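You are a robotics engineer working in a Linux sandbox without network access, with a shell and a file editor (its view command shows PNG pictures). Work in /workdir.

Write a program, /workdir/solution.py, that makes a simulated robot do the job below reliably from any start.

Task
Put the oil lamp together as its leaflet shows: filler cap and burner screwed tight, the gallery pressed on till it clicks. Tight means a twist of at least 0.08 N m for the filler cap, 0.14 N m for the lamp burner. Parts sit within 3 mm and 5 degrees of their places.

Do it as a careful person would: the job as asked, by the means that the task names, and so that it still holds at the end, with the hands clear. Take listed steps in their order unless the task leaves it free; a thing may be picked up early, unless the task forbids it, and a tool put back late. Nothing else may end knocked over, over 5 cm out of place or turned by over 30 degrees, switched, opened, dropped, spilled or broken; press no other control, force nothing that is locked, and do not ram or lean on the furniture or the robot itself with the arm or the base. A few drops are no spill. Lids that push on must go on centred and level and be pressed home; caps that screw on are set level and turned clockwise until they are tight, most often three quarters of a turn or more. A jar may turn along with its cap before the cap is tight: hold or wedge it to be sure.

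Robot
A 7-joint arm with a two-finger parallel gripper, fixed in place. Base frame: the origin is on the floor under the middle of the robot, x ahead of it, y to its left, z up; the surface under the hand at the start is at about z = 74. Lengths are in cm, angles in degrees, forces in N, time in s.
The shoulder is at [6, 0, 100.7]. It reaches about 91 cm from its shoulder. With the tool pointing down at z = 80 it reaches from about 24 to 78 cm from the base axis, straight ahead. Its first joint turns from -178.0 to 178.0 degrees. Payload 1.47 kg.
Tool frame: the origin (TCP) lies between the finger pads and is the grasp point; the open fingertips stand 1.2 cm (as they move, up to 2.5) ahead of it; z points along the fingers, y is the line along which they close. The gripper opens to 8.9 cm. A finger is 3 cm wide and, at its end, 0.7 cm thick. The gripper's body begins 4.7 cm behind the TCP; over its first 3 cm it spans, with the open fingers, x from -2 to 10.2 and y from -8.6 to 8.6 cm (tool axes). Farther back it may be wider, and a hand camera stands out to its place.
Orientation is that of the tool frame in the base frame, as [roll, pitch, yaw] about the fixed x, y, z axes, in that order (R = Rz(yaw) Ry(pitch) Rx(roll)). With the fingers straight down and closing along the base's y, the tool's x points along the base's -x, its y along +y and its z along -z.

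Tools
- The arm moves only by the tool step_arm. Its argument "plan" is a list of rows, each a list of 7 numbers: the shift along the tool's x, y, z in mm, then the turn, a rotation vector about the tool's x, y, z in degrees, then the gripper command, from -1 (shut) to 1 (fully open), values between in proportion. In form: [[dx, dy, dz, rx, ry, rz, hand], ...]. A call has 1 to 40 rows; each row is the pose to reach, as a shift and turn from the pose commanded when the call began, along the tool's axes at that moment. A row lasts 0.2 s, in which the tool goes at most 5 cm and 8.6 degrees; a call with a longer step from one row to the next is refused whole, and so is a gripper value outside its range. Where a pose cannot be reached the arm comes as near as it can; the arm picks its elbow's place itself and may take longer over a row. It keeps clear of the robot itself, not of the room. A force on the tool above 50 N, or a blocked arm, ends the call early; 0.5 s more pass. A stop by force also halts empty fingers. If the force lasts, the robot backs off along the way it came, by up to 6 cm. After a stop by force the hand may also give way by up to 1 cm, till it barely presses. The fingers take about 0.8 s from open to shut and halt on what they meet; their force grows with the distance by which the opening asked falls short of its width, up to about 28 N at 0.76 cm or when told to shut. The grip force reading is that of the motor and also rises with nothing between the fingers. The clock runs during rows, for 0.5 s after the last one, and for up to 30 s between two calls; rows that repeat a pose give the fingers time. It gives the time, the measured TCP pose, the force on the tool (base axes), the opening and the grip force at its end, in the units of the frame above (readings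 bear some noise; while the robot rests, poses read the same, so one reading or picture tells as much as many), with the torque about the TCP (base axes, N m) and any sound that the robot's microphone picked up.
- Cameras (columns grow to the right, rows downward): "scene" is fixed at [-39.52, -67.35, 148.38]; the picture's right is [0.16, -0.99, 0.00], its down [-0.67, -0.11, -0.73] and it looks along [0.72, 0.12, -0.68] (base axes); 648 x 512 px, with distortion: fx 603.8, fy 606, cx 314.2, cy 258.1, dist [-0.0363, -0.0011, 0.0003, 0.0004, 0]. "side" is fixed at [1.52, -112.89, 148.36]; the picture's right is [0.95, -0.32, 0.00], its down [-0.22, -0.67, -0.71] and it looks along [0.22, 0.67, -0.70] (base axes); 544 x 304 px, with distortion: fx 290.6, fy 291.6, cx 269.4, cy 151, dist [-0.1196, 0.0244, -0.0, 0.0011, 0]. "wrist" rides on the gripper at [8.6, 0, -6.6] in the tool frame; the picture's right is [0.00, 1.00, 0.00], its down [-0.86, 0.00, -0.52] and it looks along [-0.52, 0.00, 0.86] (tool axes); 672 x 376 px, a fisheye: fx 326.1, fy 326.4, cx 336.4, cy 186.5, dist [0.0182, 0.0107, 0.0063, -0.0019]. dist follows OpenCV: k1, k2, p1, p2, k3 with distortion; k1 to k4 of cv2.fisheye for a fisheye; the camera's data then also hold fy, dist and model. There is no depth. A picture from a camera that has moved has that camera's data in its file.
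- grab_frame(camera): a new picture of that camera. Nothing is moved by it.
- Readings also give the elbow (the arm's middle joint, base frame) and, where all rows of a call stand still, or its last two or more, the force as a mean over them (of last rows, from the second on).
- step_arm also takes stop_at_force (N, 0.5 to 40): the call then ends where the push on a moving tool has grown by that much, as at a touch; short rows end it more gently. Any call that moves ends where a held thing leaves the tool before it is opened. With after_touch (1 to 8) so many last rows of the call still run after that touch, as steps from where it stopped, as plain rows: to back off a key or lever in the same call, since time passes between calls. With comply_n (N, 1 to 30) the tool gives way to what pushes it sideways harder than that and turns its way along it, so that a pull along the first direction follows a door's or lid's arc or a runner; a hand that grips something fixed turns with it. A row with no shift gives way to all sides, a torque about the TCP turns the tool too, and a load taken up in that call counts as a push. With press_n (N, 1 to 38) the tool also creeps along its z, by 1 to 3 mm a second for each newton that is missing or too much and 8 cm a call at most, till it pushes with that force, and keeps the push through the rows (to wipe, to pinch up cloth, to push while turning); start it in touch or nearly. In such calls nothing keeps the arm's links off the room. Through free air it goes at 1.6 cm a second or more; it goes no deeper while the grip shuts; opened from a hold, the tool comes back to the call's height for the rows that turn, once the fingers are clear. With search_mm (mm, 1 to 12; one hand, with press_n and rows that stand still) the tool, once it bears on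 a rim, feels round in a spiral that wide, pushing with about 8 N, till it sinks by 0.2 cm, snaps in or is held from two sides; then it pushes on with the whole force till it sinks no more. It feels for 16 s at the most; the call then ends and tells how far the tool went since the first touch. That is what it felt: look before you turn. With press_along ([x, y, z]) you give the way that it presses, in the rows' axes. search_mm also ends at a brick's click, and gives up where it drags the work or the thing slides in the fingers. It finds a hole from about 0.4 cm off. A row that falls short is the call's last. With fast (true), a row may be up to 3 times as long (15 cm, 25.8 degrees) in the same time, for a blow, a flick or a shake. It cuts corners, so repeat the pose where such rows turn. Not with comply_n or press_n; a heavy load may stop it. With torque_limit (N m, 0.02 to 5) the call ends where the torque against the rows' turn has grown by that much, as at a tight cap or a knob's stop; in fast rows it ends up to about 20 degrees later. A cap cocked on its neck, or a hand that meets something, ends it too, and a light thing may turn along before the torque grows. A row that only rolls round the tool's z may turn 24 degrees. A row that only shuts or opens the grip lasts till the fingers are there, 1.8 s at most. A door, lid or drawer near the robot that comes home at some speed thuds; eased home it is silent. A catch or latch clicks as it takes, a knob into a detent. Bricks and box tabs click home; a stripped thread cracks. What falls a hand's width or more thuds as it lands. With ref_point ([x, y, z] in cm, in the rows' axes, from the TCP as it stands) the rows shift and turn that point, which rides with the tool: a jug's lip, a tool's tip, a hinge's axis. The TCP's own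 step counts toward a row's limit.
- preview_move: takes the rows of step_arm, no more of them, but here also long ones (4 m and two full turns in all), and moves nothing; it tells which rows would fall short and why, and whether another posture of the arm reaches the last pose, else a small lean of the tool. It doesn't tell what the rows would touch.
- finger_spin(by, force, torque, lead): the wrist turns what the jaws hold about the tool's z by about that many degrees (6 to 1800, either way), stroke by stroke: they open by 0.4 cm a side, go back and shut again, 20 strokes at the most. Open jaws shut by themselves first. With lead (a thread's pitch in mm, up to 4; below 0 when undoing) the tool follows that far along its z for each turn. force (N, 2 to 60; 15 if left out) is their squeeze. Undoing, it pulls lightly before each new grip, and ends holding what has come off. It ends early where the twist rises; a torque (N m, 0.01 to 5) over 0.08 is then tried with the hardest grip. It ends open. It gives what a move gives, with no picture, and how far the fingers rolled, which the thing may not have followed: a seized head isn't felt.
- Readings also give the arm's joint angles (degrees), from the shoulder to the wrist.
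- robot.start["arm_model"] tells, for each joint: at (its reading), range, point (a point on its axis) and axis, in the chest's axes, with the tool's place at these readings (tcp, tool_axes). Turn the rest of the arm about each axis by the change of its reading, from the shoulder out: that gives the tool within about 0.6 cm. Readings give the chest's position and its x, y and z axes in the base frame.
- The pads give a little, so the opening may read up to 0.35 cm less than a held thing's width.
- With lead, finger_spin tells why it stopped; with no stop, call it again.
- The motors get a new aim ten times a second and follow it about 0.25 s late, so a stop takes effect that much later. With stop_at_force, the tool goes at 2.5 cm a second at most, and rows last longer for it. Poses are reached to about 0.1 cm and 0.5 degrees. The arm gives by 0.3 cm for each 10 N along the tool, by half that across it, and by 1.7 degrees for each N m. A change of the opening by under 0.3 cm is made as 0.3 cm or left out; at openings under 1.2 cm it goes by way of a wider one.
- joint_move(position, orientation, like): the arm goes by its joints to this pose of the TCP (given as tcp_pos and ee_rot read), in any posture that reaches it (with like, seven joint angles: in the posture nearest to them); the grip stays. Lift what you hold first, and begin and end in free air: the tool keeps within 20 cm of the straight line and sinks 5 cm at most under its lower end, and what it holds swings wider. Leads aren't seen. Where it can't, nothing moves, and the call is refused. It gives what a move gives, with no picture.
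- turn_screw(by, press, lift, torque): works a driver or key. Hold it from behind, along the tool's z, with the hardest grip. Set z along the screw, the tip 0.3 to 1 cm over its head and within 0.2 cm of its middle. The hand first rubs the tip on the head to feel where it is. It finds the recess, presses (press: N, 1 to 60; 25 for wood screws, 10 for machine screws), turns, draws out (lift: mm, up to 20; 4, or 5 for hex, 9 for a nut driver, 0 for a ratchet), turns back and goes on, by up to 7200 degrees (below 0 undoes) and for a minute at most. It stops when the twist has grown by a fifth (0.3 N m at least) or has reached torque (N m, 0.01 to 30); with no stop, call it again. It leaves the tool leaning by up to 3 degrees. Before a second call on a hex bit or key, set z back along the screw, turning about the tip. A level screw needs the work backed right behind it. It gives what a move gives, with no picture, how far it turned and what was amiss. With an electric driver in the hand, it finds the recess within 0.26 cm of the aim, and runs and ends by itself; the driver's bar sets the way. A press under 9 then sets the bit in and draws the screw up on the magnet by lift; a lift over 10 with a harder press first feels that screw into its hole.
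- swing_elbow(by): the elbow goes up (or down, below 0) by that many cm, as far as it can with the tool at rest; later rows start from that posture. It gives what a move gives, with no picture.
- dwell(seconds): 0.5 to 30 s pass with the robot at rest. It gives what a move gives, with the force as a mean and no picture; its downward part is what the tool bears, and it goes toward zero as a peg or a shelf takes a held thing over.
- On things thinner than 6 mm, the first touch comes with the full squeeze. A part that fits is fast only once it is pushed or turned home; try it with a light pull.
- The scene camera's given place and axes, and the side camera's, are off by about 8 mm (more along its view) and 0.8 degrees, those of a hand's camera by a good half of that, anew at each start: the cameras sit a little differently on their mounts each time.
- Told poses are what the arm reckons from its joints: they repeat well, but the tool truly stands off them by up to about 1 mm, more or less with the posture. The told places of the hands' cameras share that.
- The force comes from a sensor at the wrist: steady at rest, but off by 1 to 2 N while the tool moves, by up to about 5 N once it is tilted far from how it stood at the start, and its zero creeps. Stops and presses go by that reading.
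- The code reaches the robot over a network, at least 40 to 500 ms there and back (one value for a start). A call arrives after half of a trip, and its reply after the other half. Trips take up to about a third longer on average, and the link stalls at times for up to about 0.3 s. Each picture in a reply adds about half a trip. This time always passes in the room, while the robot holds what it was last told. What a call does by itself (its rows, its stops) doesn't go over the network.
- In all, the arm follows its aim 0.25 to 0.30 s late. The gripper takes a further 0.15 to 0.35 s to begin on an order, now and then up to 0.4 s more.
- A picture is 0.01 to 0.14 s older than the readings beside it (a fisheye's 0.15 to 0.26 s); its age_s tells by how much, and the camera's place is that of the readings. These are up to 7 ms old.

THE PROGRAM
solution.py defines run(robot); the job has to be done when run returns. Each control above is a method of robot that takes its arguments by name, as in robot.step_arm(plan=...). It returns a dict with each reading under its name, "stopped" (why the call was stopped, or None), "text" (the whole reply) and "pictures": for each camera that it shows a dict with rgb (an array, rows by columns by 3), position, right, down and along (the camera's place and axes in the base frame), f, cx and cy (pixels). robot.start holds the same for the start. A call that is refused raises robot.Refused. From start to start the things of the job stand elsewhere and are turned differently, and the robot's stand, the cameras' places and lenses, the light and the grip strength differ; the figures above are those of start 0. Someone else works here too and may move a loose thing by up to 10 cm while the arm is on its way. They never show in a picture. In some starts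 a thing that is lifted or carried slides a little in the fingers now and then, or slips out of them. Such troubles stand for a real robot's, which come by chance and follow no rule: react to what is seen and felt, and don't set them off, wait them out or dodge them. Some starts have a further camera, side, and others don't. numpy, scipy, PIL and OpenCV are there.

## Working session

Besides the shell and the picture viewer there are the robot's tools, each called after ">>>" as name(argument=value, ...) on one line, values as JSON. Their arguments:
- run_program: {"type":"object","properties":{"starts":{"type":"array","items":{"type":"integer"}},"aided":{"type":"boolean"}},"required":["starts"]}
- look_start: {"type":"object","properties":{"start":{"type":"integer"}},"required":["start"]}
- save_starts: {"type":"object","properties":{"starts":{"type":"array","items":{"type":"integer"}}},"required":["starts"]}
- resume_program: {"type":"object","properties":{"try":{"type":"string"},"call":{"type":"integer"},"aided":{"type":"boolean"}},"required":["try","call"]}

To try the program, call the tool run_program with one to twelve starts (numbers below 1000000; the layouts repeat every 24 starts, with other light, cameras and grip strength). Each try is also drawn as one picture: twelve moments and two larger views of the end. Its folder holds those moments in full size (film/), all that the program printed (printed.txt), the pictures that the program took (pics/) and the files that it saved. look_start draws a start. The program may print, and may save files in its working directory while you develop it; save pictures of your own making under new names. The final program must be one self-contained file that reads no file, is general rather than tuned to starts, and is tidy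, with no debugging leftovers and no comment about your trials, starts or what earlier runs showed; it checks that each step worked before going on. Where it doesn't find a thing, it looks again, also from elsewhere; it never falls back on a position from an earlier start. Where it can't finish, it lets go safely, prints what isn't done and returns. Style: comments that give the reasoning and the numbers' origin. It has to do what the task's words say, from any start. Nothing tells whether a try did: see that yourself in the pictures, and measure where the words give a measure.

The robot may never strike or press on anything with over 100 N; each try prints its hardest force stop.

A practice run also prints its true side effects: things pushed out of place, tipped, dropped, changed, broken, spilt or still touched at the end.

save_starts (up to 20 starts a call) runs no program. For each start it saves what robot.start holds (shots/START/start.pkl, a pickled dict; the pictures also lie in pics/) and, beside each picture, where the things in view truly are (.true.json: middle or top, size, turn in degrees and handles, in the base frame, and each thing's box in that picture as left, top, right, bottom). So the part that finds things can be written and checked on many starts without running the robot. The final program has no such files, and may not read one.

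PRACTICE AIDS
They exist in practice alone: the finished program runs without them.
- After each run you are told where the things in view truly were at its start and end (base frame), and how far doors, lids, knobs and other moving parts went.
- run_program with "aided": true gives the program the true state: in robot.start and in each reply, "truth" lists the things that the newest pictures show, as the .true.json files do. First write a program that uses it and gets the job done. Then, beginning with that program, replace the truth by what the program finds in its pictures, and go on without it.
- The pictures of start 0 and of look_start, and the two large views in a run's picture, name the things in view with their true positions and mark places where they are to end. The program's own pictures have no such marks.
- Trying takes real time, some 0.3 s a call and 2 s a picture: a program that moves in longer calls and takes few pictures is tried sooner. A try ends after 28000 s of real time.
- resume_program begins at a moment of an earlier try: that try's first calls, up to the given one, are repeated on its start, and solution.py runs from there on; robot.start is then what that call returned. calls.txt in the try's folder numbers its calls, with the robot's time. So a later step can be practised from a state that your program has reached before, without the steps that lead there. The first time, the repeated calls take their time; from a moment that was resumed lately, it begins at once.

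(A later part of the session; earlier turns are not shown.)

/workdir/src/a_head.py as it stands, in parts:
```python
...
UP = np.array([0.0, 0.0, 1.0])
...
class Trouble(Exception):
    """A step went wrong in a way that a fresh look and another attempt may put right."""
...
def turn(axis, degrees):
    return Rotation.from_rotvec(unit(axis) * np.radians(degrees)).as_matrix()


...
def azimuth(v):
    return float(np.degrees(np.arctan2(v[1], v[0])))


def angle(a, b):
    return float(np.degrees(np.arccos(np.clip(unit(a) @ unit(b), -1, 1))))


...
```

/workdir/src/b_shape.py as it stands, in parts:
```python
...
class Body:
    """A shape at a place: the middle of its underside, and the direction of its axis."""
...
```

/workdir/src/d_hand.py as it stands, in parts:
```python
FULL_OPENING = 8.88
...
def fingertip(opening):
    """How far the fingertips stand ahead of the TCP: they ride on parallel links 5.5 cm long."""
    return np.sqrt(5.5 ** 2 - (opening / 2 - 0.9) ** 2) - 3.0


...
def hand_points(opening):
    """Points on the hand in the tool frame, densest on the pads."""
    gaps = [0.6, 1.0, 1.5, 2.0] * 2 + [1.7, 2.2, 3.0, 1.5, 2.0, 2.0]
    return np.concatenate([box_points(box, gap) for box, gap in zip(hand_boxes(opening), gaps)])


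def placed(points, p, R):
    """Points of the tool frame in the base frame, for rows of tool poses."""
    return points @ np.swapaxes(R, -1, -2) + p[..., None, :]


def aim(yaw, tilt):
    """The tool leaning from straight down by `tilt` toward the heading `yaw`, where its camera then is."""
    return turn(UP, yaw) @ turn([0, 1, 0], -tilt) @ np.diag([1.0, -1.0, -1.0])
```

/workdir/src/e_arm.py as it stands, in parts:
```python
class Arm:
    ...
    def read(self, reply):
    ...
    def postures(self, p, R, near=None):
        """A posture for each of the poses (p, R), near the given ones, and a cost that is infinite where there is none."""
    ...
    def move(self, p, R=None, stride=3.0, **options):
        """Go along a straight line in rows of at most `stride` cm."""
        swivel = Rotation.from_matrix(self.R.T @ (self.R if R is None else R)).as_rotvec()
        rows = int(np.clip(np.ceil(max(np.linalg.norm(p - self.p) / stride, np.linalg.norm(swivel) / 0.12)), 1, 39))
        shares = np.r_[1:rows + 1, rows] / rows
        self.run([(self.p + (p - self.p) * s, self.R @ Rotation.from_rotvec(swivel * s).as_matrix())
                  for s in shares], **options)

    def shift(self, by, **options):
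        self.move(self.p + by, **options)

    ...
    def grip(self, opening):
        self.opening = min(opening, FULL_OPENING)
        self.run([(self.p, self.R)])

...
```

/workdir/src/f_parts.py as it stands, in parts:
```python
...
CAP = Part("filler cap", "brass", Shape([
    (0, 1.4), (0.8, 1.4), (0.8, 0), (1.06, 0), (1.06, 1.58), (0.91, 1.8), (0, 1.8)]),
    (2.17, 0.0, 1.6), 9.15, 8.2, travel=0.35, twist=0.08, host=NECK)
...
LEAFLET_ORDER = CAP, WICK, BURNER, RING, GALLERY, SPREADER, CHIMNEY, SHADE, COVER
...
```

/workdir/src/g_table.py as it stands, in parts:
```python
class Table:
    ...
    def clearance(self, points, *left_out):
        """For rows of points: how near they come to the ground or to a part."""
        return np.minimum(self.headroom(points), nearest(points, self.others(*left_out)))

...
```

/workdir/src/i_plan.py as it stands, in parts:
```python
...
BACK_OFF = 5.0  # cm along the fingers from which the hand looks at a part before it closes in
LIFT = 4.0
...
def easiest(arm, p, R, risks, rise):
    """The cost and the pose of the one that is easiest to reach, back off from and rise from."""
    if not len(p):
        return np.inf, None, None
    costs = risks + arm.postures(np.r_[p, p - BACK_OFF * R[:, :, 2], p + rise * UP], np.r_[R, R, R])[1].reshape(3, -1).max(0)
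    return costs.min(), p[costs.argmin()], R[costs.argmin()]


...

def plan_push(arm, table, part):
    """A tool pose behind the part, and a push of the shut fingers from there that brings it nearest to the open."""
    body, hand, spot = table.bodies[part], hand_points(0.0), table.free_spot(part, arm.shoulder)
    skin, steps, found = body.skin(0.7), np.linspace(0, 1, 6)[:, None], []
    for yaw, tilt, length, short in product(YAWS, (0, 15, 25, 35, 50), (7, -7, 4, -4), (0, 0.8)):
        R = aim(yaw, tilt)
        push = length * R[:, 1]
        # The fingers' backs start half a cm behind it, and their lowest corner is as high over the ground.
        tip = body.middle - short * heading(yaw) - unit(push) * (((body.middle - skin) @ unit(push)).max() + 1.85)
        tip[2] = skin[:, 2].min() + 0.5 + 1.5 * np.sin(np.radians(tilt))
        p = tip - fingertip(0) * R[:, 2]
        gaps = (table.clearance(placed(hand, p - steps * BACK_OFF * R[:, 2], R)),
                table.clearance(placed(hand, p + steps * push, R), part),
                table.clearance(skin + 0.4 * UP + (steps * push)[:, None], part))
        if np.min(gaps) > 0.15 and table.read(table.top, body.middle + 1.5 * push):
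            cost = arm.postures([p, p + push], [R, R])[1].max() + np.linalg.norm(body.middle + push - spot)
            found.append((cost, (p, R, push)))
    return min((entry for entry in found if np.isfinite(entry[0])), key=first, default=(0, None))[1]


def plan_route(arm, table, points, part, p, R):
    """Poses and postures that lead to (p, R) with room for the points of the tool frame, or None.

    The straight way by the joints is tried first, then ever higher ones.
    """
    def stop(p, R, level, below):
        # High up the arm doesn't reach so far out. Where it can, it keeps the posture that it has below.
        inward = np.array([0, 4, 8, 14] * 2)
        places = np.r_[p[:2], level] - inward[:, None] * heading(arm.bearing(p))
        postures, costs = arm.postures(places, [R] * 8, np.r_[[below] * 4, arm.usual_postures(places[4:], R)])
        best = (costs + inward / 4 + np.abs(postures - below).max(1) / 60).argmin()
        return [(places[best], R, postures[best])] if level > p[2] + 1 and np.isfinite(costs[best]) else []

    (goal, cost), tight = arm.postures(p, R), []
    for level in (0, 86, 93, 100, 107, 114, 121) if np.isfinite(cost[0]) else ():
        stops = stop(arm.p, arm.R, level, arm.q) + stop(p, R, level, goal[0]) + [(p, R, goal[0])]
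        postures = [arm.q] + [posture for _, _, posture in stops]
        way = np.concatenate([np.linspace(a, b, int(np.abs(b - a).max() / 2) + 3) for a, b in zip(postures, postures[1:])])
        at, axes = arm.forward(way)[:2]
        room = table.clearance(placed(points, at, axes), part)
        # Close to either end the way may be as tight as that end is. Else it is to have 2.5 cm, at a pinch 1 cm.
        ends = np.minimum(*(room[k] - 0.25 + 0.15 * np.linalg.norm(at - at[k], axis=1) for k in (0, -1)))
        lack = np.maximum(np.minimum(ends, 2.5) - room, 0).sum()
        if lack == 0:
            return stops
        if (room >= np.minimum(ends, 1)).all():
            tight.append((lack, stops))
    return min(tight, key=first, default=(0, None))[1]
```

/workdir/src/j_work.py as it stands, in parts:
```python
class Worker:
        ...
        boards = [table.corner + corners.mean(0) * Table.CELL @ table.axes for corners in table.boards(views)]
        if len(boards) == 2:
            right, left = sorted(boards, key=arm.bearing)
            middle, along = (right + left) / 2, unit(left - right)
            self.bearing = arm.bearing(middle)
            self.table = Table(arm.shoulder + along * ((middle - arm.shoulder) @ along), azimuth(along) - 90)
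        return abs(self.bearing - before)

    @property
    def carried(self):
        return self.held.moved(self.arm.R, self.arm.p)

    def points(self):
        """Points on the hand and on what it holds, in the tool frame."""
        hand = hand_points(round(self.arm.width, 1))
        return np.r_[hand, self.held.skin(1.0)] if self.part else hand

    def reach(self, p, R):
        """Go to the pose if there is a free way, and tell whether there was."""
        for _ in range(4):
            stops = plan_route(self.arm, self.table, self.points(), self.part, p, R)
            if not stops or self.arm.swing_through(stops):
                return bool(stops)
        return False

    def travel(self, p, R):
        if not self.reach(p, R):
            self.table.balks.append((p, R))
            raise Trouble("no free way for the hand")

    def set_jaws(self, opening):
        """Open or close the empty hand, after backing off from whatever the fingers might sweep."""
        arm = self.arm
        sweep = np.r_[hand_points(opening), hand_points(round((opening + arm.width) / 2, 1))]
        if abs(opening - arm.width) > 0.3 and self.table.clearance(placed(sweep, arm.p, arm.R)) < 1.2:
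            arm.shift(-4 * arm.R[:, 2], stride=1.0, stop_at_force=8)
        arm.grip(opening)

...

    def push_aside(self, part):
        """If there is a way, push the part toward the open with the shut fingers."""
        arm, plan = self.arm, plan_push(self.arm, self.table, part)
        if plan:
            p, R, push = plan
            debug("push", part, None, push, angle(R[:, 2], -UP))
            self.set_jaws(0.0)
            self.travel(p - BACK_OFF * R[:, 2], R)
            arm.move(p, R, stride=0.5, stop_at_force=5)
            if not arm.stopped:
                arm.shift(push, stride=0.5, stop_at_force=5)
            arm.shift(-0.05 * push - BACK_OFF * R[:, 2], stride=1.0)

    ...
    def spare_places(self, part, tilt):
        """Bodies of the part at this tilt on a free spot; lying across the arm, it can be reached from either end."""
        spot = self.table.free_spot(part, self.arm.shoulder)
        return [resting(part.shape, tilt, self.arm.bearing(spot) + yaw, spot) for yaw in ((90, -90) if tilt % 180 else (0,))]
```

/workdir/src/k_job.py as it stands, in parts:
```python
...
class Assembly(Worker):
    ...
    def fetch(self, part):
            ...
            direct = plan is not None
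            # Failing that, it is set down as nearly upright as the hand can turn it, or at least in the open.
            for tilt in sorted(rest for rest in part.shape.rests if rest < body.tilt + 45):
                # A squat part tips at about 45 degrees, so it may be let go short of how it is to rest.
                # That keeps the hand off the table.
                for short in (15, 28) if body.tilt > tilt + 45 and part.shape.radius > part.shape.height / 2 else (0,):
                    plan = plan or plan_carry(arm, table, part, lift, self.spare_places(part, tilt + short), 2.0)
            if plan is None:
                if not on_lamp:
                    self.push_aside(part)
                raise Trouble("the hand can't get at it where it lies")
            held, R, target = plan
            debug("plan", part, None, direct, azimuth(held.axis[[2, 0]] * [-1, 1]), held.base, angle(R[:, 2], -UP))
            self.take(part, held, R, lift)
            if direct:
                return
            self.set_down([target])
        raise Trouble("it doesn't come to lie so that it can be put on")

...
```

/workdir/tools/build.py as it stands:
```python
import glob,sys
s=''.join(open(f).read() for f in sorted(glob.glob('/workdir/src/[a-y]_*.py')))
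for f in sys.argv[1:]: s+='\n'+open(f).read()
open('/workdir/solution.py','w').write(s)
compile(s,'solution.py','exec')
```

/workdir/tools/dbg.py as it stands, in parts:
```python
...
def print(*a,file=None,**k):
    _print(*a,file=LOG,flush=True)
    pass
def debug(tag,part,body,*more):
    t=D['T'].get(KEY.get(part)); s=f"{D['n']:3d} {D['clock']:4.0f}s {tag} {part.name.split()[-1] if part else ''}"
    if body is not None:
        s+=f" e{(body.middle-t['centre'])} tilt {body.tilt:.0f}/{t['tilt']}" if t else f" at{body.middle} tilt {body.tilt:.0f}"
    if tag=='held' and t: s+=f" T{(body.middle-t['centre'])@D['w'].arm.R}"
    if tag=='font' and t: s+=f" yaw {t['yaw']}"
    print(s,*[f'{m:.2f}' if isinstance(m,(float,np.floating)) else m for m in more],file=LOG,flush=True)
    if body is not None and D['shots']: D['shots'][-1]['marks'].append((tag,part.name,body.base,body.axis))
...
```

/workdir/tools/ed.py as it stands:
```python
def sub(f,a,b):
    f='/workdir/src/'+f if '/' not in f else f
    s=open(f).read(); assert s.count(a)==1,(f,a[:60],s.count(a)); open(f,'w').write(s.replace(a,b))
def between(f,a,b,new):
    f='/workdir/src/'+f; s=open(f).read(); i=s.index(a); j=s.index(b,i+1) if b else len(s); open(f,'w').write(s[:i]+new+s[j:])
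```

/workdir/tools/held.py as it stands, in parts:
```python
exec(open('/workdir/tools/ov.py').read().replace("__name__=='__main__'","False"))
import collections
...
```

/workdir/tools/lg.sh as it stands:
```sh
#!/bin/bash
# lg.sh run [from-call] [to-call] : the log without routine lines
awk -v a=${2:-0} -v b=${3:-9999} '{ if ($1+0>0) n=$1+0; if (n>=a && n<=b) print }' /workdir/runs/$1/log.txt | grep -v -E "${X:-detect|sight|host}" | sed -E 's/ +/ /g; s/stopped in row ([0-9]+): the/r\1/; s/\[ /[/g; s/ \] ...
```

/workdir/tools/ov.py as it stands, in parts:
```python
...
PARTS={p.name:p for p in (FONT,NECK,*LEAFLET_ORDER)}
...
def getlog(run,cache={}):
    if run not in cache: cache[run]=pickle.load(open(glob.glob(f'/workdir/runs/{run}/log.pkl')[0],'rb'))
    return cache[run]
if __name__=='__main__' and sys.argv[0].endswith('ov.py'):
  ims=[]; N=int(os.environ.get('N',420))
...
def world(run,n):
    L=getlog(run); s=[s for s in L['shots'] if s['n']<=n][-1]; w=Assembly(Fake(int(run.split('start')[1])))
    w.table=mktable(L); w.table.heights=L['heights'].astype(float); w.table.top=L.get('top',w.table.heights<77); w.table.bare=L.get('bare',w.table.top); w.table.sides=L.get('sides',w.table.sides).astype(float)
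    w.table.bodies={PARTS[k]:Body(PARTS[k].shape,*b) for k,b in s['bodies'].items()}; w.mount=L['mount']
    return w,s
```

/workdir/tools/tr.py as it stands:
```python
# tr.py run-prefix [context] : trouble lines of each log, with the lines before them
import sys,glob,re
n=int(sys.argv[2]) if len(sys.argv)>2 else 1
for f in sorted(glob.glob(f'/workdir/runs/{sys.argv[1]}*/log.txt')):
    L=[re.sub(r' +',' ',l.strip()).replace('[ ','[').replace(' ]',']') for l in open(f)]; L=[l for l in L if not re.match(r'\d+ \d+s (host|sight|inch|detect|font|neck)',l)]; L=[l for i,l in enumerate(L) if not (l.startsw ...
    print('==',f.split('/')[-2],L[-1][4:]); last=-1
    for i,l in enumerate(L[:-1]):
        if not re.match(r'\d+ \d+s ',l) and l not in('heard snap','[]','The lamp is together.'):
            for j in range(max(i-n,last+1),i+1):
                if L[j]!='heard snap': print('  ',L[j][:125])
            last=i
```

```bash
cd /workdir; export OMP_NUM_THREADS=1 OPENBLAS_NUM_THREADS=1
cat > /tmp/e1.py <<'E'
exec(open('/workdir/tools/ed.py').read())
between('i_plan.py','def plan_push(','def plan_route(','''def plan_pinch(arm, table, part, middle, axes):
    """The easiest pose with the fingers at the two ends of a lying part, its axis along any of these headings."""
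    length, choices = part.shape.height, list(product(axes, (90, -90), range(-50, 51, 10), (-0.8, 0, 0.8)))
    R = np.array([aim(axis + side, tilt) for axis, side, tilt, _ in choices])
    aside = np.array([x for *_, x in choices])
    # The fingertips reach half a cm past its axis.
    p = middle + (0.5 - fingertip(length)) * R[:, :, 2] + aside[:, None] * R[:, :, 0]
    way_back = p[:, None] - np.linspace(0, BACK_OFF, 4)[:, None] * R[:, None, :, 2]
    room = table.clearance(placed(hand_points(length + 1.3), way_back, R[:, None]), part).min(1)
    keep = room > 0.15
    return easiest(arm, p[keep], R[keep], (np.abs(aside) + np.maximum(1 - room, 0))[keep], LIFT)[1:]


''')
between('j_work.py','    def push_aside(','    @property\n    def holding','''    def draw_out(self, part):
        """Take a lying part by its two ends, for want of room at its sides, and lay it in the open."""
        arm, table, opening = self.arm, self.table, part.shape.height + 1.3
        body, spare = table.bodies[part], self.spare_places(part, 90)[0]
        p, R = plan_pinch(arm, table, part, body.middle, [azimuth(body.axis)])
        there, turned = plan_pinch(arm, table, part, spare.middle, [azimuth(spare.axis)])
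        if p is None or there is None or body.tilt < 70 or opening > FULL_OPENING:
            raise Trouble("the hand can't get at it where it lies")
        debug("pinch", part, None, angle(R[:, 2], -UP), angle(turned[:, 2], -UP), spare.middle)
        self.set_jaws(opening)
        self.travel(p - BACK_OFF * R[:, 2], R)
        arm.move(p, R, stride=0.5, stop_at_force=5)
        arm.grip(0)
        del table.bodies[part]
        arm.shift(UP * LIFT - 0.1 * R[:, 2], stride=1.0, stop_at_force=8)
        if abs(arm.width - part.shape.height) > 0.3:
            arm.shift(-UP * LIFT, stride=0.5, stop_at_force=2.5)
            raise Trouble("the fingers didn't close on it as planned")
        self.travel(there + UP * LIFT, turned)
        arm.shift(-UP * (LIFT + 1), stride=0.5, stop_at_force=2.5)
        arm.grip(opening)
        arm.shift(-BACK_OFF * turned[:, 2], stride=1.0)
        table.bodies[part], self.views = spare, []

''')
sub('k_job.py','''                if not on_lamp:
                    self.push_aside(part)
                raise Trouble("the hand can't get at it where it lies")
''','''                self.draw_out(part)
                continue
''')
E
python3 /tmp/e1.py; python3 tools/build.py tools/dbg.py; grep -n "def resting" -A12 src/*.py; python3 - <<'E'
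exec(open('/workdir/tools/ov.py').read().replace("__name__=='__main__'","False"))
for p in LEAFLET_ORDER: print(p.name,p.shape.rests)
import time
for run,n in (('038_start132',424),('041_start132',408),('041_start132',223)):
    w,s=world(run,n); b=w.table.bodies[CAP]
    t=time.time(); p,R=plan_pinch(w.arm,w.table,CAP,b.middle,[azimuth(b.axis)]); print(b.middle,b.axis,p,R,time.time()-t)
    sp=w.spare_places(CAP,90)[0]; print(plan_pinch(w.arm,w.table,CAP,sp.middle,[azimuth(sp.axis)]))
E
```

```text
src/h_find.py:10:def resting(shape, tilt, yaw, place):
src/h_find.py-11-    """The shape, tilted toward the heading `yaw`, with its middle over `place` and its lowest point at that height."""
src/h_find.py-12-    axis = turn(heading(yaw + 90), tilt) @ UP
src/h_find.py-13-    low = (shape.outline[:, 1] * axis[2] - shape.outline[:, 0] * np.hypot(*axis[:2])).min()
src/h_find.py-14-    return Body(shape, place - axis * [1, 1, 0] * shape.height / 2 - UP * low, axis)
src/h_find.py-15-
src/h_find.py-16-
src/h_find.py-17-def glass_support(body, views, others):
src/h_find.py-18-    """Glass has faint edges all round, where a chance match has one strong line: its weakest quarter counts most."""
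src/h_find.py-19-    totals, counts = np.zeros(4), np.full(4, 5.0)
src/h_find.py-20-    for view in views:
src/h_find.py-21-        points, pixels, normals = view.outline(body, others)
src/h_find.py-22-        offsets = points - body.middle
filler cap {0, 90, 180}
wick {0, 90, 180}
burner {0, 81, 180, 109}
shade ring {0, 9, 90, 180}
gallery {0, 90, 180, 60}
flame spreader {0, 90, 180, 78}
chimney {0, 180, 85, 95}
shade {0, 118, 180, 102}
dust cover {0, 164, 132, 44}
[ 68.146 -28.977  75.06 ] [0.937 0.348 0.019] [ 68.253 -29.265  77.192] [[-0.302  0.937 -0.174]
 [ 0.812  0.348  0.469]
 [ 0.5    0.    -0.866]] 0.17563533782958984
(array([ 52.099, -18.389,  77.06 ]), array([[ 0.929, -0.37 ,  0.   ],
       [-0.37 , -0.929,  0.   ],
       [ 0.   ,  0.   , -1.   ]]))
[ 72.93  -30.719  75.06 ] [ 0.996 -0.094  0.004] [ 72.855 -31.515  77.06 ] [[ 0.094  0.996  0.   ]
 [ 0.996 -0.094  0.   ]
 [ 0.     0.    -1.   ]] 0.16554975509643555
(array([ 52.146, -17.986,  77.06 ]), array([[ 0.932, -0.363,  0.   ],
       [-0.363, -0.932,  0.   ],
       [ 0.   ,  0.   , -1.   ]]))
[ 70.831 -29.45   75.059] [ 1.     0.028 -0.001] [ 70.839 -29.757  77.191] [[-0.024  1.    -0.014]
 [ 0.866  0.028  0.5  ]
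 [ 0.5    0.    -0.866]] 0.15992951393127441
(array([ 52.146, -17.986,  77.06 ]), array([[ 0.932, -0.363,  0.   ],
       [-0.363, -0.932,  0.   ],
       [ 0.   ,  0.   , -1.   ]]))
```

```bash
cd /workdir; export OMP_NUM_THREADS=1 OPENBLAS_NUM_THREADS=1
cat > /tmp/e1.py <<'E'
exec(open('/workdir/tools/ed.py').read())
between('j_work.py','    def draw_out(','    @property\n    def holding','''    def draw_out(self, part):
        """Take a lying part by its two ends, for want of room at its sides, and lay it in the open."""
        arm, table, opening = self.arm, self.table, part.shape.height + 1.3
        body, spare = table.bodies[part], self.spare_places(part, 90)[0]
        plans = [plan_pinch(arm, table, part, end) for end in (body, spare) if body.tilt > 70 and opening < FULL_OPENING]
        if not plans or any(p is None for p, _ in plans):
            raise Trouble("the hand can't get at it where it lies")
        (p, R), (there, turned) = plans
        debug("pinch", part, None, angle(R[:, 2], -UP), angle(turned[:, 2], -UP), spare.middle)
        self.set_jaws(opening)
        self.travel(p - BACK_OFF * R[:, 2], R)
        arm.move(p, R, stride=0.5, stop_at_force=5)
        arm.grip(0)
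        del table.bodies[part]
        arm.shift(UP * LIFT, stride=1.0)
        carried = abs(arm.width - part.shape.height) < 0.3 and self.reach(there + UP * LIFT, turned)
        arm.shift(-UP * (LIFT + 0.5), stride=0.5, stop_at_force=2.5)
        arm.grip(opening)
        arm.shift(-BACK_OFF * arm.R[:, 2], stride=1.0)
        if not carried:
            raise Trouble("it can't be taken by its ends")
        table.bodies[part], self.views = spare, []

''')
between('i_plan.py','def plan_pinch(','def plan_route(','''def plan_pinch(arm, table, part, body):
    """The easiest tool pose with the fingers at the two ends of the part as the lying `body`."""
    length, choices = part.shape.height, list(product((90, -90), range(-50, 51, 10), (-0.8, 0, 0.8)))
    R = np.array([aim(azimuth(body.axis) + side, tilt) for side, tilt, _ in choices])
    aside = np.array([x for *_, x in choices])
    # The fingertips reach half a cm past its axis.
    p = body.middle + (0.5 - fingertip(length)) * R[:, :, 2] + aside[:, None] * R[:, :, 0]
    way_back = p[:, None] - np.linspace(0, BACK_OFF, 4)[:, None] * R[:, None, :, 2]
    room = table.clearance(placed(hand_points(length + 1.3), way_back, R[:, None]), part).min(1)
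    keep = room > 0.15
    return easiest(arm, p[keep], R[keep], (np.abs(aside) + np.maximum(1 - room, 0))[keep], LIFT)[1:]


''')
E
python3 /tmp/e1.py; python3 tools/build.py tools/dbg.py
```

```text
(no output)
```

>>> resume_program(try="038_start132", call=69, aided=true)

```text
start 132: the program ran to its end; ended at 872 s after 392 calls; force stops 0; side effects: none; picture: runs/042_start132/film.png
truly, at the start (base frame, cm): lamp font middle [68.3, -21.5, 80.8], turned -81.0 degrees; tube wick middle [52.9, 11.5, 77.0], turned -87.0 degrees; shade ring middle [73.0, 14.7, 75.9], turned 7.0 degrees; flame spreader middle [57.2, 13.8, 76.7], turned -62.0 degrees; lamp chimney middle [54.2, -57.5, 82.2], turned 98.0 degrees; lamp shade middle [67.1, -46.1, 79.5], turned 174.0 degrees; dust cover middle [54.6, -47.1, 76.4], turned -51.0 degrees; filler cap middle [61.7, 16.7, 75.9], turned -79.0 degrees; lamp burner middle [52.7, 2.7, 77.3], turned 83.0 degrees; chimney gallery middle [66.4, -0.8, 76.5], turned 42.0 degrees; burner board middle [64.5, 5.9, 75.3], turned -90.0 degrees
truly, at the end (base frame, cm): lamp font middle [68.2, -21.5, 80.8], turned -82.0 degrees; tube wick middle [52.9, 11.5, 77.0], turned -87.0 degrees; shade ring middle [73.0, 14.7, 75.9], turned 7.0 degrees; flame spreader middle [55.1, 7.0, 75.8], turned -30.0 degrees; lamp chimney middle [54.2, -57.5, 82.2], turned 98.0 degrees; lamp shade middle [67.1, -46.1, 79.5], turned 174.0 degrees; dust cover middle [54.6, -47.1, 76.4], turned -51.0 degrees; filler cap middle [68.2, -29.0, 75.1], turned 112.0 degrees; lamp burner middle [52.7, 2.7, 77.3], turned 83.0 degrees; chimney gallery middle [66.4, -0.8, 76.5], turned 42.0 degrees; shade board middle [60.4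, -48.0, 74.5], turned -102.0 degrees; oil lamp leaflet middle [90.1, -52.4, 87.3], turned -85.0 degrees; burner board middle [64.5, 5.9, 75.3], turned -90.0 degrees; treat puzzle leaflet middle [91.9, 5.0, 87.3], turned -90.0 degrees
```

```bash
cd /workdir; tools/lg.sh 042_start132 | head -50
```

```text
 45 209s font font e[-0.06 -0.1 -0.03] tilt 0/0 yaw -82.0 0.32 [-0.3 -0.08 -0.54 0.01 0. 0.]
 45 209s neck True 0.30
 45 209s font font e[-0.06 -0.1 -0.03] tilt 0/0 yaw -82.0 -82.30
 61 262s inspect cap e[-0.08 0.02 -0.04] tilt 89/90 0.26
 61 262s pinch cap 10.00 0.00 [52.12 -18.39 75.06]
filler cap: no free way for the hand
106 341s neck True 0.28
106 341s font font e[-0.08 -0.11 -0.03] tilt 0/0 yaw -82.0 -82.14
123 377s inspect cap e[-0.04 0.04 -0.04] tilt 89/90 0.26
123 377s pinch cap 30.00 0.00 [52.12 -18.39 75.06]
filler cap: no free way for the hand
168 454s neck True 0.27
168 454s font font e[-0.08 -0.13 -0.03] tilt 0/0 yaw -82.0 -81.89
182 487s inspect spreader e[-0.12 0.02 0.03] tilt 78/77 0.24
201 520s inspect cap e[-0.03 -0.03 -0.04] tilt 89/90 0.26
201 520s pinch cap 30.00 0.00 [52.12 -18.39 75.06]
filler cap: no free way for the hand
246 597s neck True 0.32
246 597s font font e[-0.09 -0.12 -0.03] tilt 0/0 yaw -82.0 -82.00
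263 632s inspect cap e[-0.04 -0. -0.04] tilt 89/90 0.27
263 632s pinch cap 30.00 0.00 [52.12 -18.39 75.06]
filler cap: no free way for the hand
308 708s neck True 0.28
308 708s font font e[-0.08 -0.11 -0.03] tilt 0/0 yaw -82.0 -82.20
325 745s inspect cap e[-0.05 0.02 -0.04] tilt 89/90 0.27
325 745s pinch cap 30.00 0.00 [52.12 -18.39 75.06]
filler cap: no free way for the hand
370 822s neck True 0.27
370 822s font font e[-0.09 -0.11 -0.03] tilt 0/0 yaw -82.0 -82.01
387 858s inspect cap e[-0.06 0.03 -0.04] tilt 89/90 0.27
387 858s pinch cap 30.00 0.00 [52.12 -18.39 75.06]
filler cap: no free way for the hand
Not done: filler cap, wick, burner, shade ring, gallery, flame spreader, chimney, shade, dust cover
END 390 calls 94 pics 649 s real 144 cpu
```

```bash
cd /workdir; export OMP_NUM_THREADS=1 OPENBLAS_NUM_THREADS=1
cat > /tmp/t1.py <<'E'
exec(open('/workdir/tools/ov.py').read().replace("__name__=='__main__'","False"))
np.set_printoptions(precision=2,suppress=True,linewidth=200)
for n in (61,123):
    w,s=world('042_start132',n); L=getlog('042_start132'); tr=[t for t in L['trace'] if t[0]<=n+1][-1]; print(tr)
    a=w.arm; a.p=np.array(tr[2]); a.R=Rotation.from_euler('xyz',tr[3],degrees=True).as_matrix(); a.q=np.array(tr[4]); a.width=3.1
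    for tag,k,b,ax in s['marks']: w.table.bodies[PARTS[k]]=Body(PARTS[k].shape,b,ax)
    b=w.table.bodies[CAP]; p,R=plan_pinch(a,w.table,CAP,b); print(p,R[:,2],a.postures(p-5*R[:,2],R))
    pts=w.points(); P=p-5*R[:,2]
    print([round(float(w.table.clearance(placed(pts,P+UP*h,R))),2) for h in range(0,20,2)])
    print([float(a.postures(P+UP*h,R)[1][0].round(1)) for h in range(0,30,3)])
    print(w.table.clearance(placed(pts,a.p,a.R)), plan_route(a,w.table,pts,None,P,R))
E
python3 /tmp/t1.py
```

```text
(62, 'step_arm', [67.7, -29.57, 89.74], [180.0, -3.1, -125.0], [-23.4, 50.5, -2.4, 53.7, -1.3, 76.4, 100.4], None)
[ 68.58 -30.03  76.89] [-0.07  0.16 -0.98] (array([[ -28.91,   72.17,    2.81,   26.71,    3.43,   88.82, -141.68]]), array([inf]))
[0.72, 0.76, 1.68, 2.99, 4.0, 4.0, 4.0, 4.0, 4.0, 4.0]
[inf, inf, inf, inf, inf, inf, inf, inf, inf, inf]
4.0 None
(124, 'step_arm', [67.72, -29.54, 89.79], [-180.0, -3.0, -124.9], [-23.6, 50.6, -2.0, 53.4, -1.4, 76.6, 100.4], None)
[ 68.26 -29.25  77.19] [-0.17  0.47 -0.87] (array([[ -36.88,   65.38,    9.33,   42.7 ,    8.4 ,   94.39, -140.71]]), array([inf]))
[1.04, 1.29, 2.13, 3.54, 4.0, 4.0, 4.0, 4.0, 4.0, 4.0]
[inf, inf, inf, inf, inf, inf, inf, inf, inf, inf]
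4.0 None
```

```bash
cd /workdir; grep -c "can't get at" runs/0[23]*/log.txt | grep -v ":0"; echo; grep -l "Not done" runs/0[3]*/log.txt; ls -d runs/03* | wc -l
```

```text
runs/023_start0/log.txt:1
runs/023_start21/log.txt:2
runs/025_start10/log.txt:2
runs/027_start0/log.txt:1
runs/038_start132/log.txt:5

runs/031_start53/log.txt
runs/031_start54/log.txt
runs/031_start66/log.txt
runs/032_start56/log.txt
runs/032_start62/log.txt
runs/032_start66/log.txt
runs/033_start69/log.txt
runs/033_start71/log.txt
runs/034_start77/log.txt
runs/035_start118/log.txt
runs/037_start124/log.txt
runs/038_start124/log.txt
runs/038_start132/log.txt
runs/038_start133/log.txt
62
```

```bash
cd /workdir; export OMP_NUM_THREADS=1 OPENBLAS_NUM_THREADS=1
cat > /tmp/e1.py <<'E'
exec(open('/workdir/tools/ed.py').read())
between('i_plan.py','def plan_pinch(','def plan_route(','''def plan_pinch(arm, table, part, body):
    """The easiest tool pose with the fingers at the two ends of the part as the lying `body`."""
    length, poses = part.shape.height, []
    for side, tilt, skew, aside in product((90, -90), range(-40, 41, 10), (-12, 0, 12), (-0.8, 0, 0.8)):
        R = aim(azimuth(body.axis) + side, tilt) @ turn([1, 0, 0], skew)
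        # The fingertips reach 3 mm past its axis.
        poses.append((body.middle + R @ [aside, 0, 0.3 - fingertip(length)], R, abs(aside) + abs(skew) / 6))
    p, R, risks = map(np.array, zip(*poses))
    way = np.stack([p - back * R[:, :, 2] for back in np.linspace(0, BACK_OFF, 4)] + [p + LIFT * UP], 1)
    keep = table.clearance(placed(hand_points(length + 1.3), way, R[:, None]), part).min(1) > 0.15
    return easiest(arm, p[keep], R[keep], risks[keep], LIFT)[1:]


''')
sub('i_plan.py','''    if not len(p):
        return np.inf, None, None
    costs = risks + arm.postures(np.r_[p, p - BACK_OFF * R[:, :, 2], p + rise * UP], np.r_[R, R, R])[1].reshape(3, -1).max(0)
    return costs.min(), p[costs.argmin()], R[costs.argmin()]
''','''    if len(p):
        costs = risks + arm.postures(np.r_[p, p - BACK_OFF * R[:, :, 2], p + rise * UP], np.r_[R, R, R])[1].reshape(3, -1).max(0)
        if np.isfinite(costs.min()):
            return costs.min(), p[costs.argmin()], R[costs.argmin()]
    return np.inf, None, None
''')
E
python3 /tmp/e1.py; python3 tools/build.py tools/dbg.py; python3 /tmp/t1.py
```

```text
(62, 'step_arm', [67.7, -29.57, 89.74], [180.0, -3.1, -125.0], [-23.4, 50.5, -2.4, 53.7, -1.3, 76.4, 100.4], None)Traceback (most recent call last):
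  File "/tmp/t1.py", line 7, in <module>
    b=w.table.bodies[CAP]; p,R=plan_pinch(a,w.table,CAP,b); print(p,R[:,2],a.postures(p-5*R[:,2],R))
                                                                    ~^^^^^
TypeError: 'NoneType' object is not subscriptable
```

```bash
cd /workdir; export OMP_NUM_THREADS=1 OPENBLAS_NUM_THREADS=1
cat > /tmp/t1.py <<'E'
exec(open('/workdir/tools/ov.py').read().replace("__name__=='__main__'","False"))
np.set_printoptions(precision=2,suppress=True,linewidth=200)
for n in (123,):
    w,s=world('042_start132',n); a=w.arm
    for tag,k,b,ax in s['marks']: w.table.bodies[PARTS[k]]=Body(PARTS[k].shape,b,ax)
    body=w.table.bodies[CAP]; length=1.8; print(body.middle,body.axis)
    for side,tilt,skew in product((90,-90),range(-40,41,10),(-24,-12,0,12,24)):
        R = aim(azimuth(body.axis) + side, tilt) @ turn([1, 0, 0], skew)
        best=[]
        for aside in (-0.8,0,0.8):
            p=body.middle + R @ [aside, 0, 0.3 - fingertip(length)]
            way=np.array([p - back * R[:, 2] for back in np.linspace(0, BACK_OFF, 4)] + [p + LIFT * UP])
            best.append(w.table.clearance(placed(hand_points(length+1.3),way,R[None]),CAP).min())
        q,c=a.postures(way[[0,3,4]],[R]*3)
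        if max(best)>-0.2: print(side,tilt,skew,np.array(best),c,q[1])
E
python3 /tmp/t1.py
```

```text
[ 68.16 -28.96  75.06] [0.94 0.33 0.01]
90 0 -24 [-0.09 -0.72 -1.48] [2.64 2.59 2.44] [ -31.42   37.48    1.66   95.2    30.53   35.21 -162.91]
90 0 -12 [-0.04 -0.72 -1.52] [1.56 1.54 1.51] [ -28.14   42.16    0.62   83.37   11.47   46.82 -144.38]
90 10 -12 [-0.05 -0.56 -1.36] [1.69 1.67 1.63] [ -31.39   50.92    0.86   66.61   16.73   63.33 -146.82]
90 10 0 [-0.08 -0.57 -1.36] [1.81  inf 2.05] [ -27.75   70.89    0.36   28.24    6.47   88.23 -137.59]
90 10 12 [-0.05 -0.6  -1.36] [inf inf inf] [ -23.77   63.17   -0.52   42.7    -0.59   88.84 -134.43]
90 20 0 [ 0.   -0.52 -1.28] [inf inf inf] [ -32.67   63.77    5.54   42.7     7.29   88.11 -139.83]
-90 -20 0 [-1.28 -0.52  0.03] [inf inf inf] [-33.49  64.31   5.79  42.7    6.7   87.58  39.55]
-90 -10 -12 [-1.36 -0.6  -0.05] [inf inf inf] [-24.56  63.49  -0.66  42.7   -0.67  88.35  44.71]
-90 -10 0 [-1.36 -0.57  0.12] [inf inf inf] [-28.99  76.72   2.71  18.15   4.01  92.35  42.42]
-90 0 12 [-1.52 -0.72 -0.04] [0.03 0.03 0.03] [-29.13  44.67   0.62  78.98  11.28  48.83  35.04]
-90 0 24 [-1.48 -0.72 -0.09] [0.13 0.12 0.11] [-32.49  39.68   1.65  91.39  29.6   37.02  17.27]
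```

```bash
cd /workdir; export OMP_NUM_THREADS=1 OPENBLAS_NUM_THREADS=1
sed -i 's/(-12, 0, 12), (-0.8, 0, 0.8)):/(-12, 0, 12), np.arange(-2, 3) * 0.6):/' src/i_plan.py; python3 tools/build.py tools/dbg.py
cat > /tmp/t1.py <<'E'
exec(open('/workdir/tools/ov.py').read().replace("__name__=='__main__'","False"))
np.set_printoptions(precision=2,suppress=True,linewidth=200)
for n in (61,123):
    w,s=world('042_start132',n); L=getlog('042_start132'); tr=[t for t in L['trace'] if t[0]<=n+1][-1]
    a=w.arm; a.p=np.array(tr[2]); a.R=Rotation.from_euler('xyz',tr[3],degrees=True).as_matrix(); a.q=np.array(tr[4]); a.width=3.1
    for tag,k,b,ax in s['marks']: w.table.bodies[PARTS[k]]=Body(PARTS[k].shape,b,ax)
    b=w.table.bodies[CAP]; p,R=plan_pinch(a,w.table,CAP,b); print(p,R[:,2],a.postures(p-5*R[:,2],R))
    pts=w.points(); P=p-5*R[:,2]
    print(len(plan_route(a,w.table,pts,None,P,R)))
E
python3 /tmp/t1.py
```

```text
[ 68.18 -30.27  77.21] [ 0.19  0.08 -0.98] (array([[-29.62,  46.14,   0.64,  76.23,  11.71,  50.89,  30.41]]), array([0.03]))
1
[ 68.12 -30.24  77.21] [ 0.2   0.07 -0.98] (array([[-29.38,  45.33,   0.62,  77.84,  11.23,  49.35,  34.9 ]]), array([0.03]))
1
```

>>> resume_program(try="038_start132", call=69, aided=true)

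```text
start 132: the program ran to its end; ended at 1234 s after 588 calls; force stops 0; side effects: none; picture: runs/043_start132/film.png
truly, at the start (base frame, cm): lamp font middle [68.3, -21.5, 80.8], turned -81.0 degrees; tube wick middle [52.9, 11.5, 77.0], turned -87.0 degrees; shade ring middle [73.0, 14.7, 75.9], turned 7.0 degrees; flame spreader middle [57.2, 13.8, 76.7], turned -62.0 degrees; lamp chimney middle [54.2, -57.5, 82.2], turned 98.0 degrees; lamp shade middle [67.1, -46.1, 79.5], turned 174.0 degrees; dust cover middle [54.6, -47.1, 76.4], turned -51.0 degrees; filler cap middle [61.7, 16.7, 75.9], turned -79.0 degrees; lamp burner middle [52.7, 2.7, 77.3], turned 83.0 degrees; chimney gallery middle [66.4, -0.8, 76.5], turned 42.0 degrees; burner board middle [64.5, 5.9, 75.3], turned -90.0 degrees
truly, at the end (base frame, cm): lamp font middle [68.2, -21.5, 80.8], turned -82.0 degrees; tube wick middle [52.9, 11.5, 77.0], turned -87.0 degrees; shade ring middle [73.0, 14.7, 75.9], turned 7.0 degrees; flame spreader middle [55.1, 7.0, 75.8], turned -30.0 degrees; lamp chimney middle [54.2, -57.5, 82.2], turned 98.0 degrees; lamp shade middle [67.1, -46.1, 79.5], turned 174.0 degrees; dust cover middle [54.6, -47.1, 76.4], turned -51.0 degrees; filler cap middle [77.9, -37.6, 75.1], turned -58.0 degrees; lamp burner middle [52.7, 2.7, 77.3], turned 83.0 degrees; chimney gallery middle [66.4, -0.8, 76.5], turned 42.0 degrees; oil lamp leaflet middle [90.1, -52.4, 87.3], turned -85.0 degrees; shade board middle [60.4, -48.0, 74.5], turned -102.0 degrees; treat puzzle leaflet middle [91.9, 5.0, 87.3], turned -90.0 degrees; burner board middle [64.5, 5.9, 75.3], turned -90.0 degrees
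```

```bash
cd /workdir; X="detect|sight|host|inch|stroke|press" tools/lg.sh 043_start132 | head -40; python3 tools/tr.py 043
```

```text
 45 209s font font e[-0.04 -0.1 -0.03] tilt 0/0 yaw -82.0 0.32 [-0.29 -0.08 -0.54 0.01 0. 0.]
 45 209s neck True 0.31
 45 209s font font e[-0.04 -0.1 -0.03] tilt 0/0 yaw -82.0 -82.41
 61 264s inspect cap e[-0.07 0.01 -0.04] tilt 90/90 0.27
 88 324s inspect cap e[-0.08 -0.05 -0.04] tilt 90/90 0.30
 88 324s plan cap True -30.00 [-0.4 0. 2.79] 59.64
 93 337s hover cap e[-0.03 -0.1 -0.04] tilt 90/90 0.31
 96 344s grip cap 2.11
 98 346s held cap e[0.01 -0.12 -0.04] tilt 91/90 T[0.02 -0.03 0.12] 0.32 [-0.03 -0.02 0.03] 0.99
 heard thud
 jm [4.56 11.52 -0.46 111.72 -56.29 87.16 126.98] [5.6 11.2 -1.7 111.9 -56. 86.4 127.1] the held thing left the tool; the commanded pose is now the me
filler cap: it slipped out of the fingers
146 423s neck True 0.29
146 423s font font e[-0.08 -0.11 -0.03] tilt 0/0 yaw -82.0 -82.11
160 460s inspect cap e[-0.03 -0. -0.] tilt 180/180 0.32
160 460s plan cap False 150.00 [-0.4 0. 1.8] 30.00
164 496s hover cap e[0.03 -0.13 -0.] tilt 180/180 0.36
167 503s grip cap 2.15
169 504s held cap e[-0. -0.08 -0.05] tilt 178/178 T[0.08 0.04 0.] 0.30 [0.01 0. 0.13] 1.92
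174 512s held cap e[-0.22 0.01 -0.54] tilt 103/105 T[-0.34 0.07 0.46] 0.34 [-0.31 0.05 0.5] 2.39
194 548s inspect cap e[-0.01 0.01 -0.04] tilt 89/90 0.33
194 548s plan cap True -30.00 [-0.4 0. 2.79] 59.47
201 564s hover cap e[-0.07 0.03 -0.04] tilt 90/90 0.28
204 570s grip cap 2.11
206 572s held cap e[-0.06 0.08 -0.06] tilt 92/90 T[-0.02 -0.08 0.08] 0.33 [-0.03 -0.05 0.13] 2.15
213 586s held cap e[-0.1 0.07 -0.29] tilt 17/2 T[0.22 0.09 0.2] 0.42 [0.24 0.1 0.22] 17.13
216 591s held cap e[-0.17 0.02 -0.28] tilt 1/15 T[0.31 0.08 0.06] 0.44 [0.02 -0. -0.07] 0.36
219 596s lower cap e[-0.13 0.04 -0.26] tilt 0/15 0.49 [0.1 0.3 0.2] 
221 598s held cap e[-0.12 0.09 -0.29] tilt 0/15 T[0.28 0.12 0.11] 0.46 [-0.02 0.01 0.] 0.13
224 603s lower cap e[-0.11 0.1 -0.28] tilt 0/15 0.47 [0.1 -0.3 0.2] 
226 604s held cap e[-0.11 0.07 -0.28] tilt 0/15 T[0.26 0.1 0.12] 0.45 [-0.02 -0. -0.02] 0.15
229 610s lower cap e[-0.08 -0.01 -0.24] tilt 0/14 0.52 [0.4 0.2 0.2] 
231 611s held cap e[-0.1 -0.02 -0.21] tilt 0/14 T[0.23 0.02 0.07] 0.46 [0.01 -0. 0.01] 0.05
234 616s lower cap e[-0.08 0.01 -0.24] tilt 1/14 0.41 [-0.1 -0.2 0.1] 
236 618s held cap e[-0.12 0.03 -0.26] tilt 1/14 T[0.27 0.07 0.09] 0.45 [0.02 -0.01 -0.] 0.04
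239 623s lower cap e[-0.13 0.02 -0.28] tilt 0/14 0.47 [0.1 0.1 0.1] 
241 624s held cap e[-0.12 0. -0.3] tilt 0/14 T[0.3 0.05 0.11] 0.46 [0.01 0. 0.02] 0.28
244 630s lower cap e[-0.15 0.02 -0.29] tilt 0/13 0.46 [0.1 -0.1 0.1] 
246 631s held cap e[-0.12 -0.01 -0.3] tilt 0/13 T[0.3 0.03 0.11] 0.47 [-0. 0. -0.01] 0.01
249 636s lower cap e[-0.15 0.04 -0.27] tilt 0/13 0.48 [-0.6 -0.4 -0.2] 
== 043_start132 586 calls 133 pics 992 s real 203 cpu
   98 346s held cap e[0.01 -0.12 -0.04] tilt 91/90 T[0.02 -0.03 0.12] 0.32 [-0.03 -0.02 0.03] 0.99
   heard thud
   filler cap: it slipped out of the fingers
   284 684s lower cap e[-0.11 0.02 -0.3] tilt 0/13 0.45 [-0.1 0. 0.2]
   filler cap: it doesn't go onto its place
   397 875s sits cap e[-9.14 11.31 9.7] tilt 0/90 0.02 [0.01 0. 1.35] 0.11 3
   filler cap: it doesn't sit in its place
   455 980s inspect cap e[-0.09 -0.04 -0.04] tilt 90/90 0.30
   filler cap: the hand can't get at it where it lies
   527 1119s inspect cap e[-0.12 -0.03 -0.2] tilt 0/90 0.27
   filler cap: the hand can't get at it where it lies
   584 1220s inspect cap e[-0.07 -0.06 -0.04] tilt 90/90 0.30
   filler cap: the hand can't get at it where it lies
   Not done: filler cap, wick, burner, shade ring, gallery, flame spreader, chimney, shade, dust cover
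```

```bash
cd /workdir; X="detect|sight|host|inch|stroke|press" tools/lg.sh 043_start132 275 460 | head -50; cat src/c_vision.py | sed -n 1,400p | grep -n "def " ; grep -n "def track_held" -A32 src/*.py
```

```text
276 672s held cap e[-0.1 0.03 -0.22] tilt 0/13 T[0.22 0.07 0.08] 0.47 [-0.01 -0. -0.02] 0.05
279 677s lower cap e[-0.12 0.07 -0.28] tilt 0/13 0.47 [0.3 0. 0.1] 
281 679s held cap e[-0.13 0.06 -0.24] tilt 0/13 T[0.25 0.1 0.07] 0.46 [0.01 0. 0.02] 0.07
284 684s lower cap e[-0.11 0.02 -0.3] tilt 0/13 0.45 [-0.1 0. 0.2] 
filler cap: it doesn't go onto its place
288 689s held cap e[-0.15 -0.02 -0.26] tilt 0/13 T[0.3 0.03 0.06] 0.47 [-0.03 -0. -0.] 0.06
294 699s held cap e[-0.18 -0.17 -0.05] tilt 90/78 T[0.14 0.1 0.19] 0.30 [0.06 0.01 0.08] 0.42
341 771s neck True 0.28
341 771s font font e[-0.07 -0.12 -0.03] tilt 0/0 yaw -82.0 -82.14
355 802s inspect cap e[-0.04 -0.01 -0.04] tilt 90/90 0.32
355 802s plan cap True -30.00 [-0.4 0. 2.79] 59.97
362 818s hover cap e[-0.02 -0.04 -0.04] tilt 90/90 0.29
365 825s grip cap 2.11
367 827s held cap e[-0.07 -0.08 -0.07] tilt 91/90 T[-0.01 0.04 0.12] 0.32 [-0.03 -0.05 0.05] 1.18
372 835s held cap e[-0.01 0.03 -0.09] tilt 1/1 T[0.03 0.03 0.09] 0.26 [-0.02 0.06 -0.08] 1.20
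375 839s held cap e[0.02 -0.02 -0.14] tilt 4/1 T[0.08 -0.02 0.12] 0.32 [-0.04 -0.06 0.06] 3.85
378 844s lower cap e[0.04 -0.02 -0.17] tilt 0/4 0.18 [0.2 0.4 0.3] 
381 848s sits cap e[-9.14 11.24 8.38] tilt 0/90 0.03 [0.01 -0. 0.03] 0.18 1
397 875s sits cap e[-9.14 11.31 9.7] tilt 0/90 0.02 [0.01 0. 1.35] 0.11 3
filler cap: it doesn't sit in its place
441 941s neck True 0.32
441 941s font font e[-0.08 -0.12 -0.03] tilt 0/0 yaw -82.0 -81.90
455 980s inspect cap e[-0.09 -0.04 -0.04] tilt 90/90 0.30
filler cap: the hand can't get at it where it lies
12:    def __init__(self, picture, mount=np.zeros(6)):
20:    def add_fingers(self, p, R, opening):
27:    def correct(self, mount):
32:    def project(self, points):
46:    def block(self, points):
50:    def shows(self, pixels, border=4):
56:    def pixel_size(self, point):
60:    def materials(self):
72:        def above(x, limit, width):
81:    def lines(self):
94:    def outline(self, body, others=(), gap=3.0):
101:    def trace(self, points, tangents):
105:    def hidden(self, points, bodies):
112:    def agreement(self, pixels, normals):
118:    def find_edges(self, pixels, normals, reach):
136:    def equations(self, points, pixels, normals, reach):
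147:def blur(image, sigma):
151:def sample(image, pixels):
160:def without(bodies, *left_out):
164:def fit(bodies, views, others=(), slack=(1, 1, 1, 20, 20), axes=np.eye(3), reaches=(5, 3, 2, 2), pivot=None):
187:def scan(bodies, shifts, views, others=()):
198:def support(bodies, views, others=()):
202:def calibrate(mount, bodies, views, reaches, with_pads):
src/h_find.py:152:def track_held(body, p, R, view, others):
src/h_find.py-153-    """The held body as the view shows it. It may have swivelled between the pads or slid down them, but not across."""
src/h_find.py-154-    down = unit(R[:, 1] * R[2, 1] - UP)
src/h_find.py-155-    axes = np.c_[np.cross(R[:, 1], down), R[:, 1], down]
src/h_find.py-156-    # Held by its rim, the ring may also droop about the pads.
src/h_find.py-157-    lever = R[:, 1] * ((body.middle - p) @ R[:, 1])
src/h_find.py-158-    pads, droops = body.middle - lever, range(0, 13, 4) if np.linalg.norm(lever) > 1 else (0,)
src/h_find.py-159-
src/h_find.py-160-    def fitted(start, slack):
src/h_find.py-161-        found = fit([start], [view], others, slack, axes, (4, 3, 2, 2), pads)[0]
src/h_find.py-162-        return support([found], [view], others), found
src/h_find.py-163-
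src/h_find.py-164-    score, still = fitted(body, (0.1, 0.06, 0.07, 1, 1.5))
src/h_find.py-165-    if body.shape.clear:
src/h_find.py-166-        # Any rim seen through the glass would pass for its own, so a slide is left to be felt.
src/h_find.py-167-        return score, still
src/h_find.py-168-    shifts = np.stack(np.meshgrid([-0.2, 0, 0.2], 0, np.arange(0, 1.6, 0.1)), -1).reshape(-1, 3) @ axes.T
src/h_find.py-169-    swivels = [turn(R[:, 1], degrees) @ turn(np.cross(UP, lever), droop) for degrees in range(-28, 29, 4) for droop in droops]
src/h_find.py-170-    found = [slide(body.moved(swivel, pads - swivel @ pads), shifts, [view], others) for swivel in swivels]
src/h_find.py-171-    slid = max((fitted(start, (0.01, 0.06, 0.2, 1.5, 5)) for _, start in sorted(found, key=first)[-3:]), key=first)
src/h_find.py-172-    # The camera looks at it aslant, so a slide down and a shift sideways look much alike. Only the slide can be large.
src/h_find.py-173-    plausible = np.linalg.norm(still.middle - body.middle) < 0.22
src/h_find.py-174-    return slid if slid[0] > (1.45 if plausible else 0.95) * score else (score, still)
```

```bash
cd /workdir; export OMP_NUM_THREADS=1 OPENBLAS_NUM_THREADS=1; python3 tools/ov.py 043_start132:206:2.5 043_start132:213:2.5 043_start132:216:2.5 043_start132:221:2.5 043_start132:236:2.5 043_start132:281:2.5
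```

```text
043_start132:206:2.5 cam heading 68 tilt 60
043_start132:213:2.5 cam heading -165 tilt 32
043_start132:216:2.5 cam heading -162 tilt 49
043_start132:221:2.5 cam heading -163 tilt 49
043_start132:236:2.5 cam heading -164 tilt 49
043_start132:281:2.5 cam heading -163 tilt 49
```

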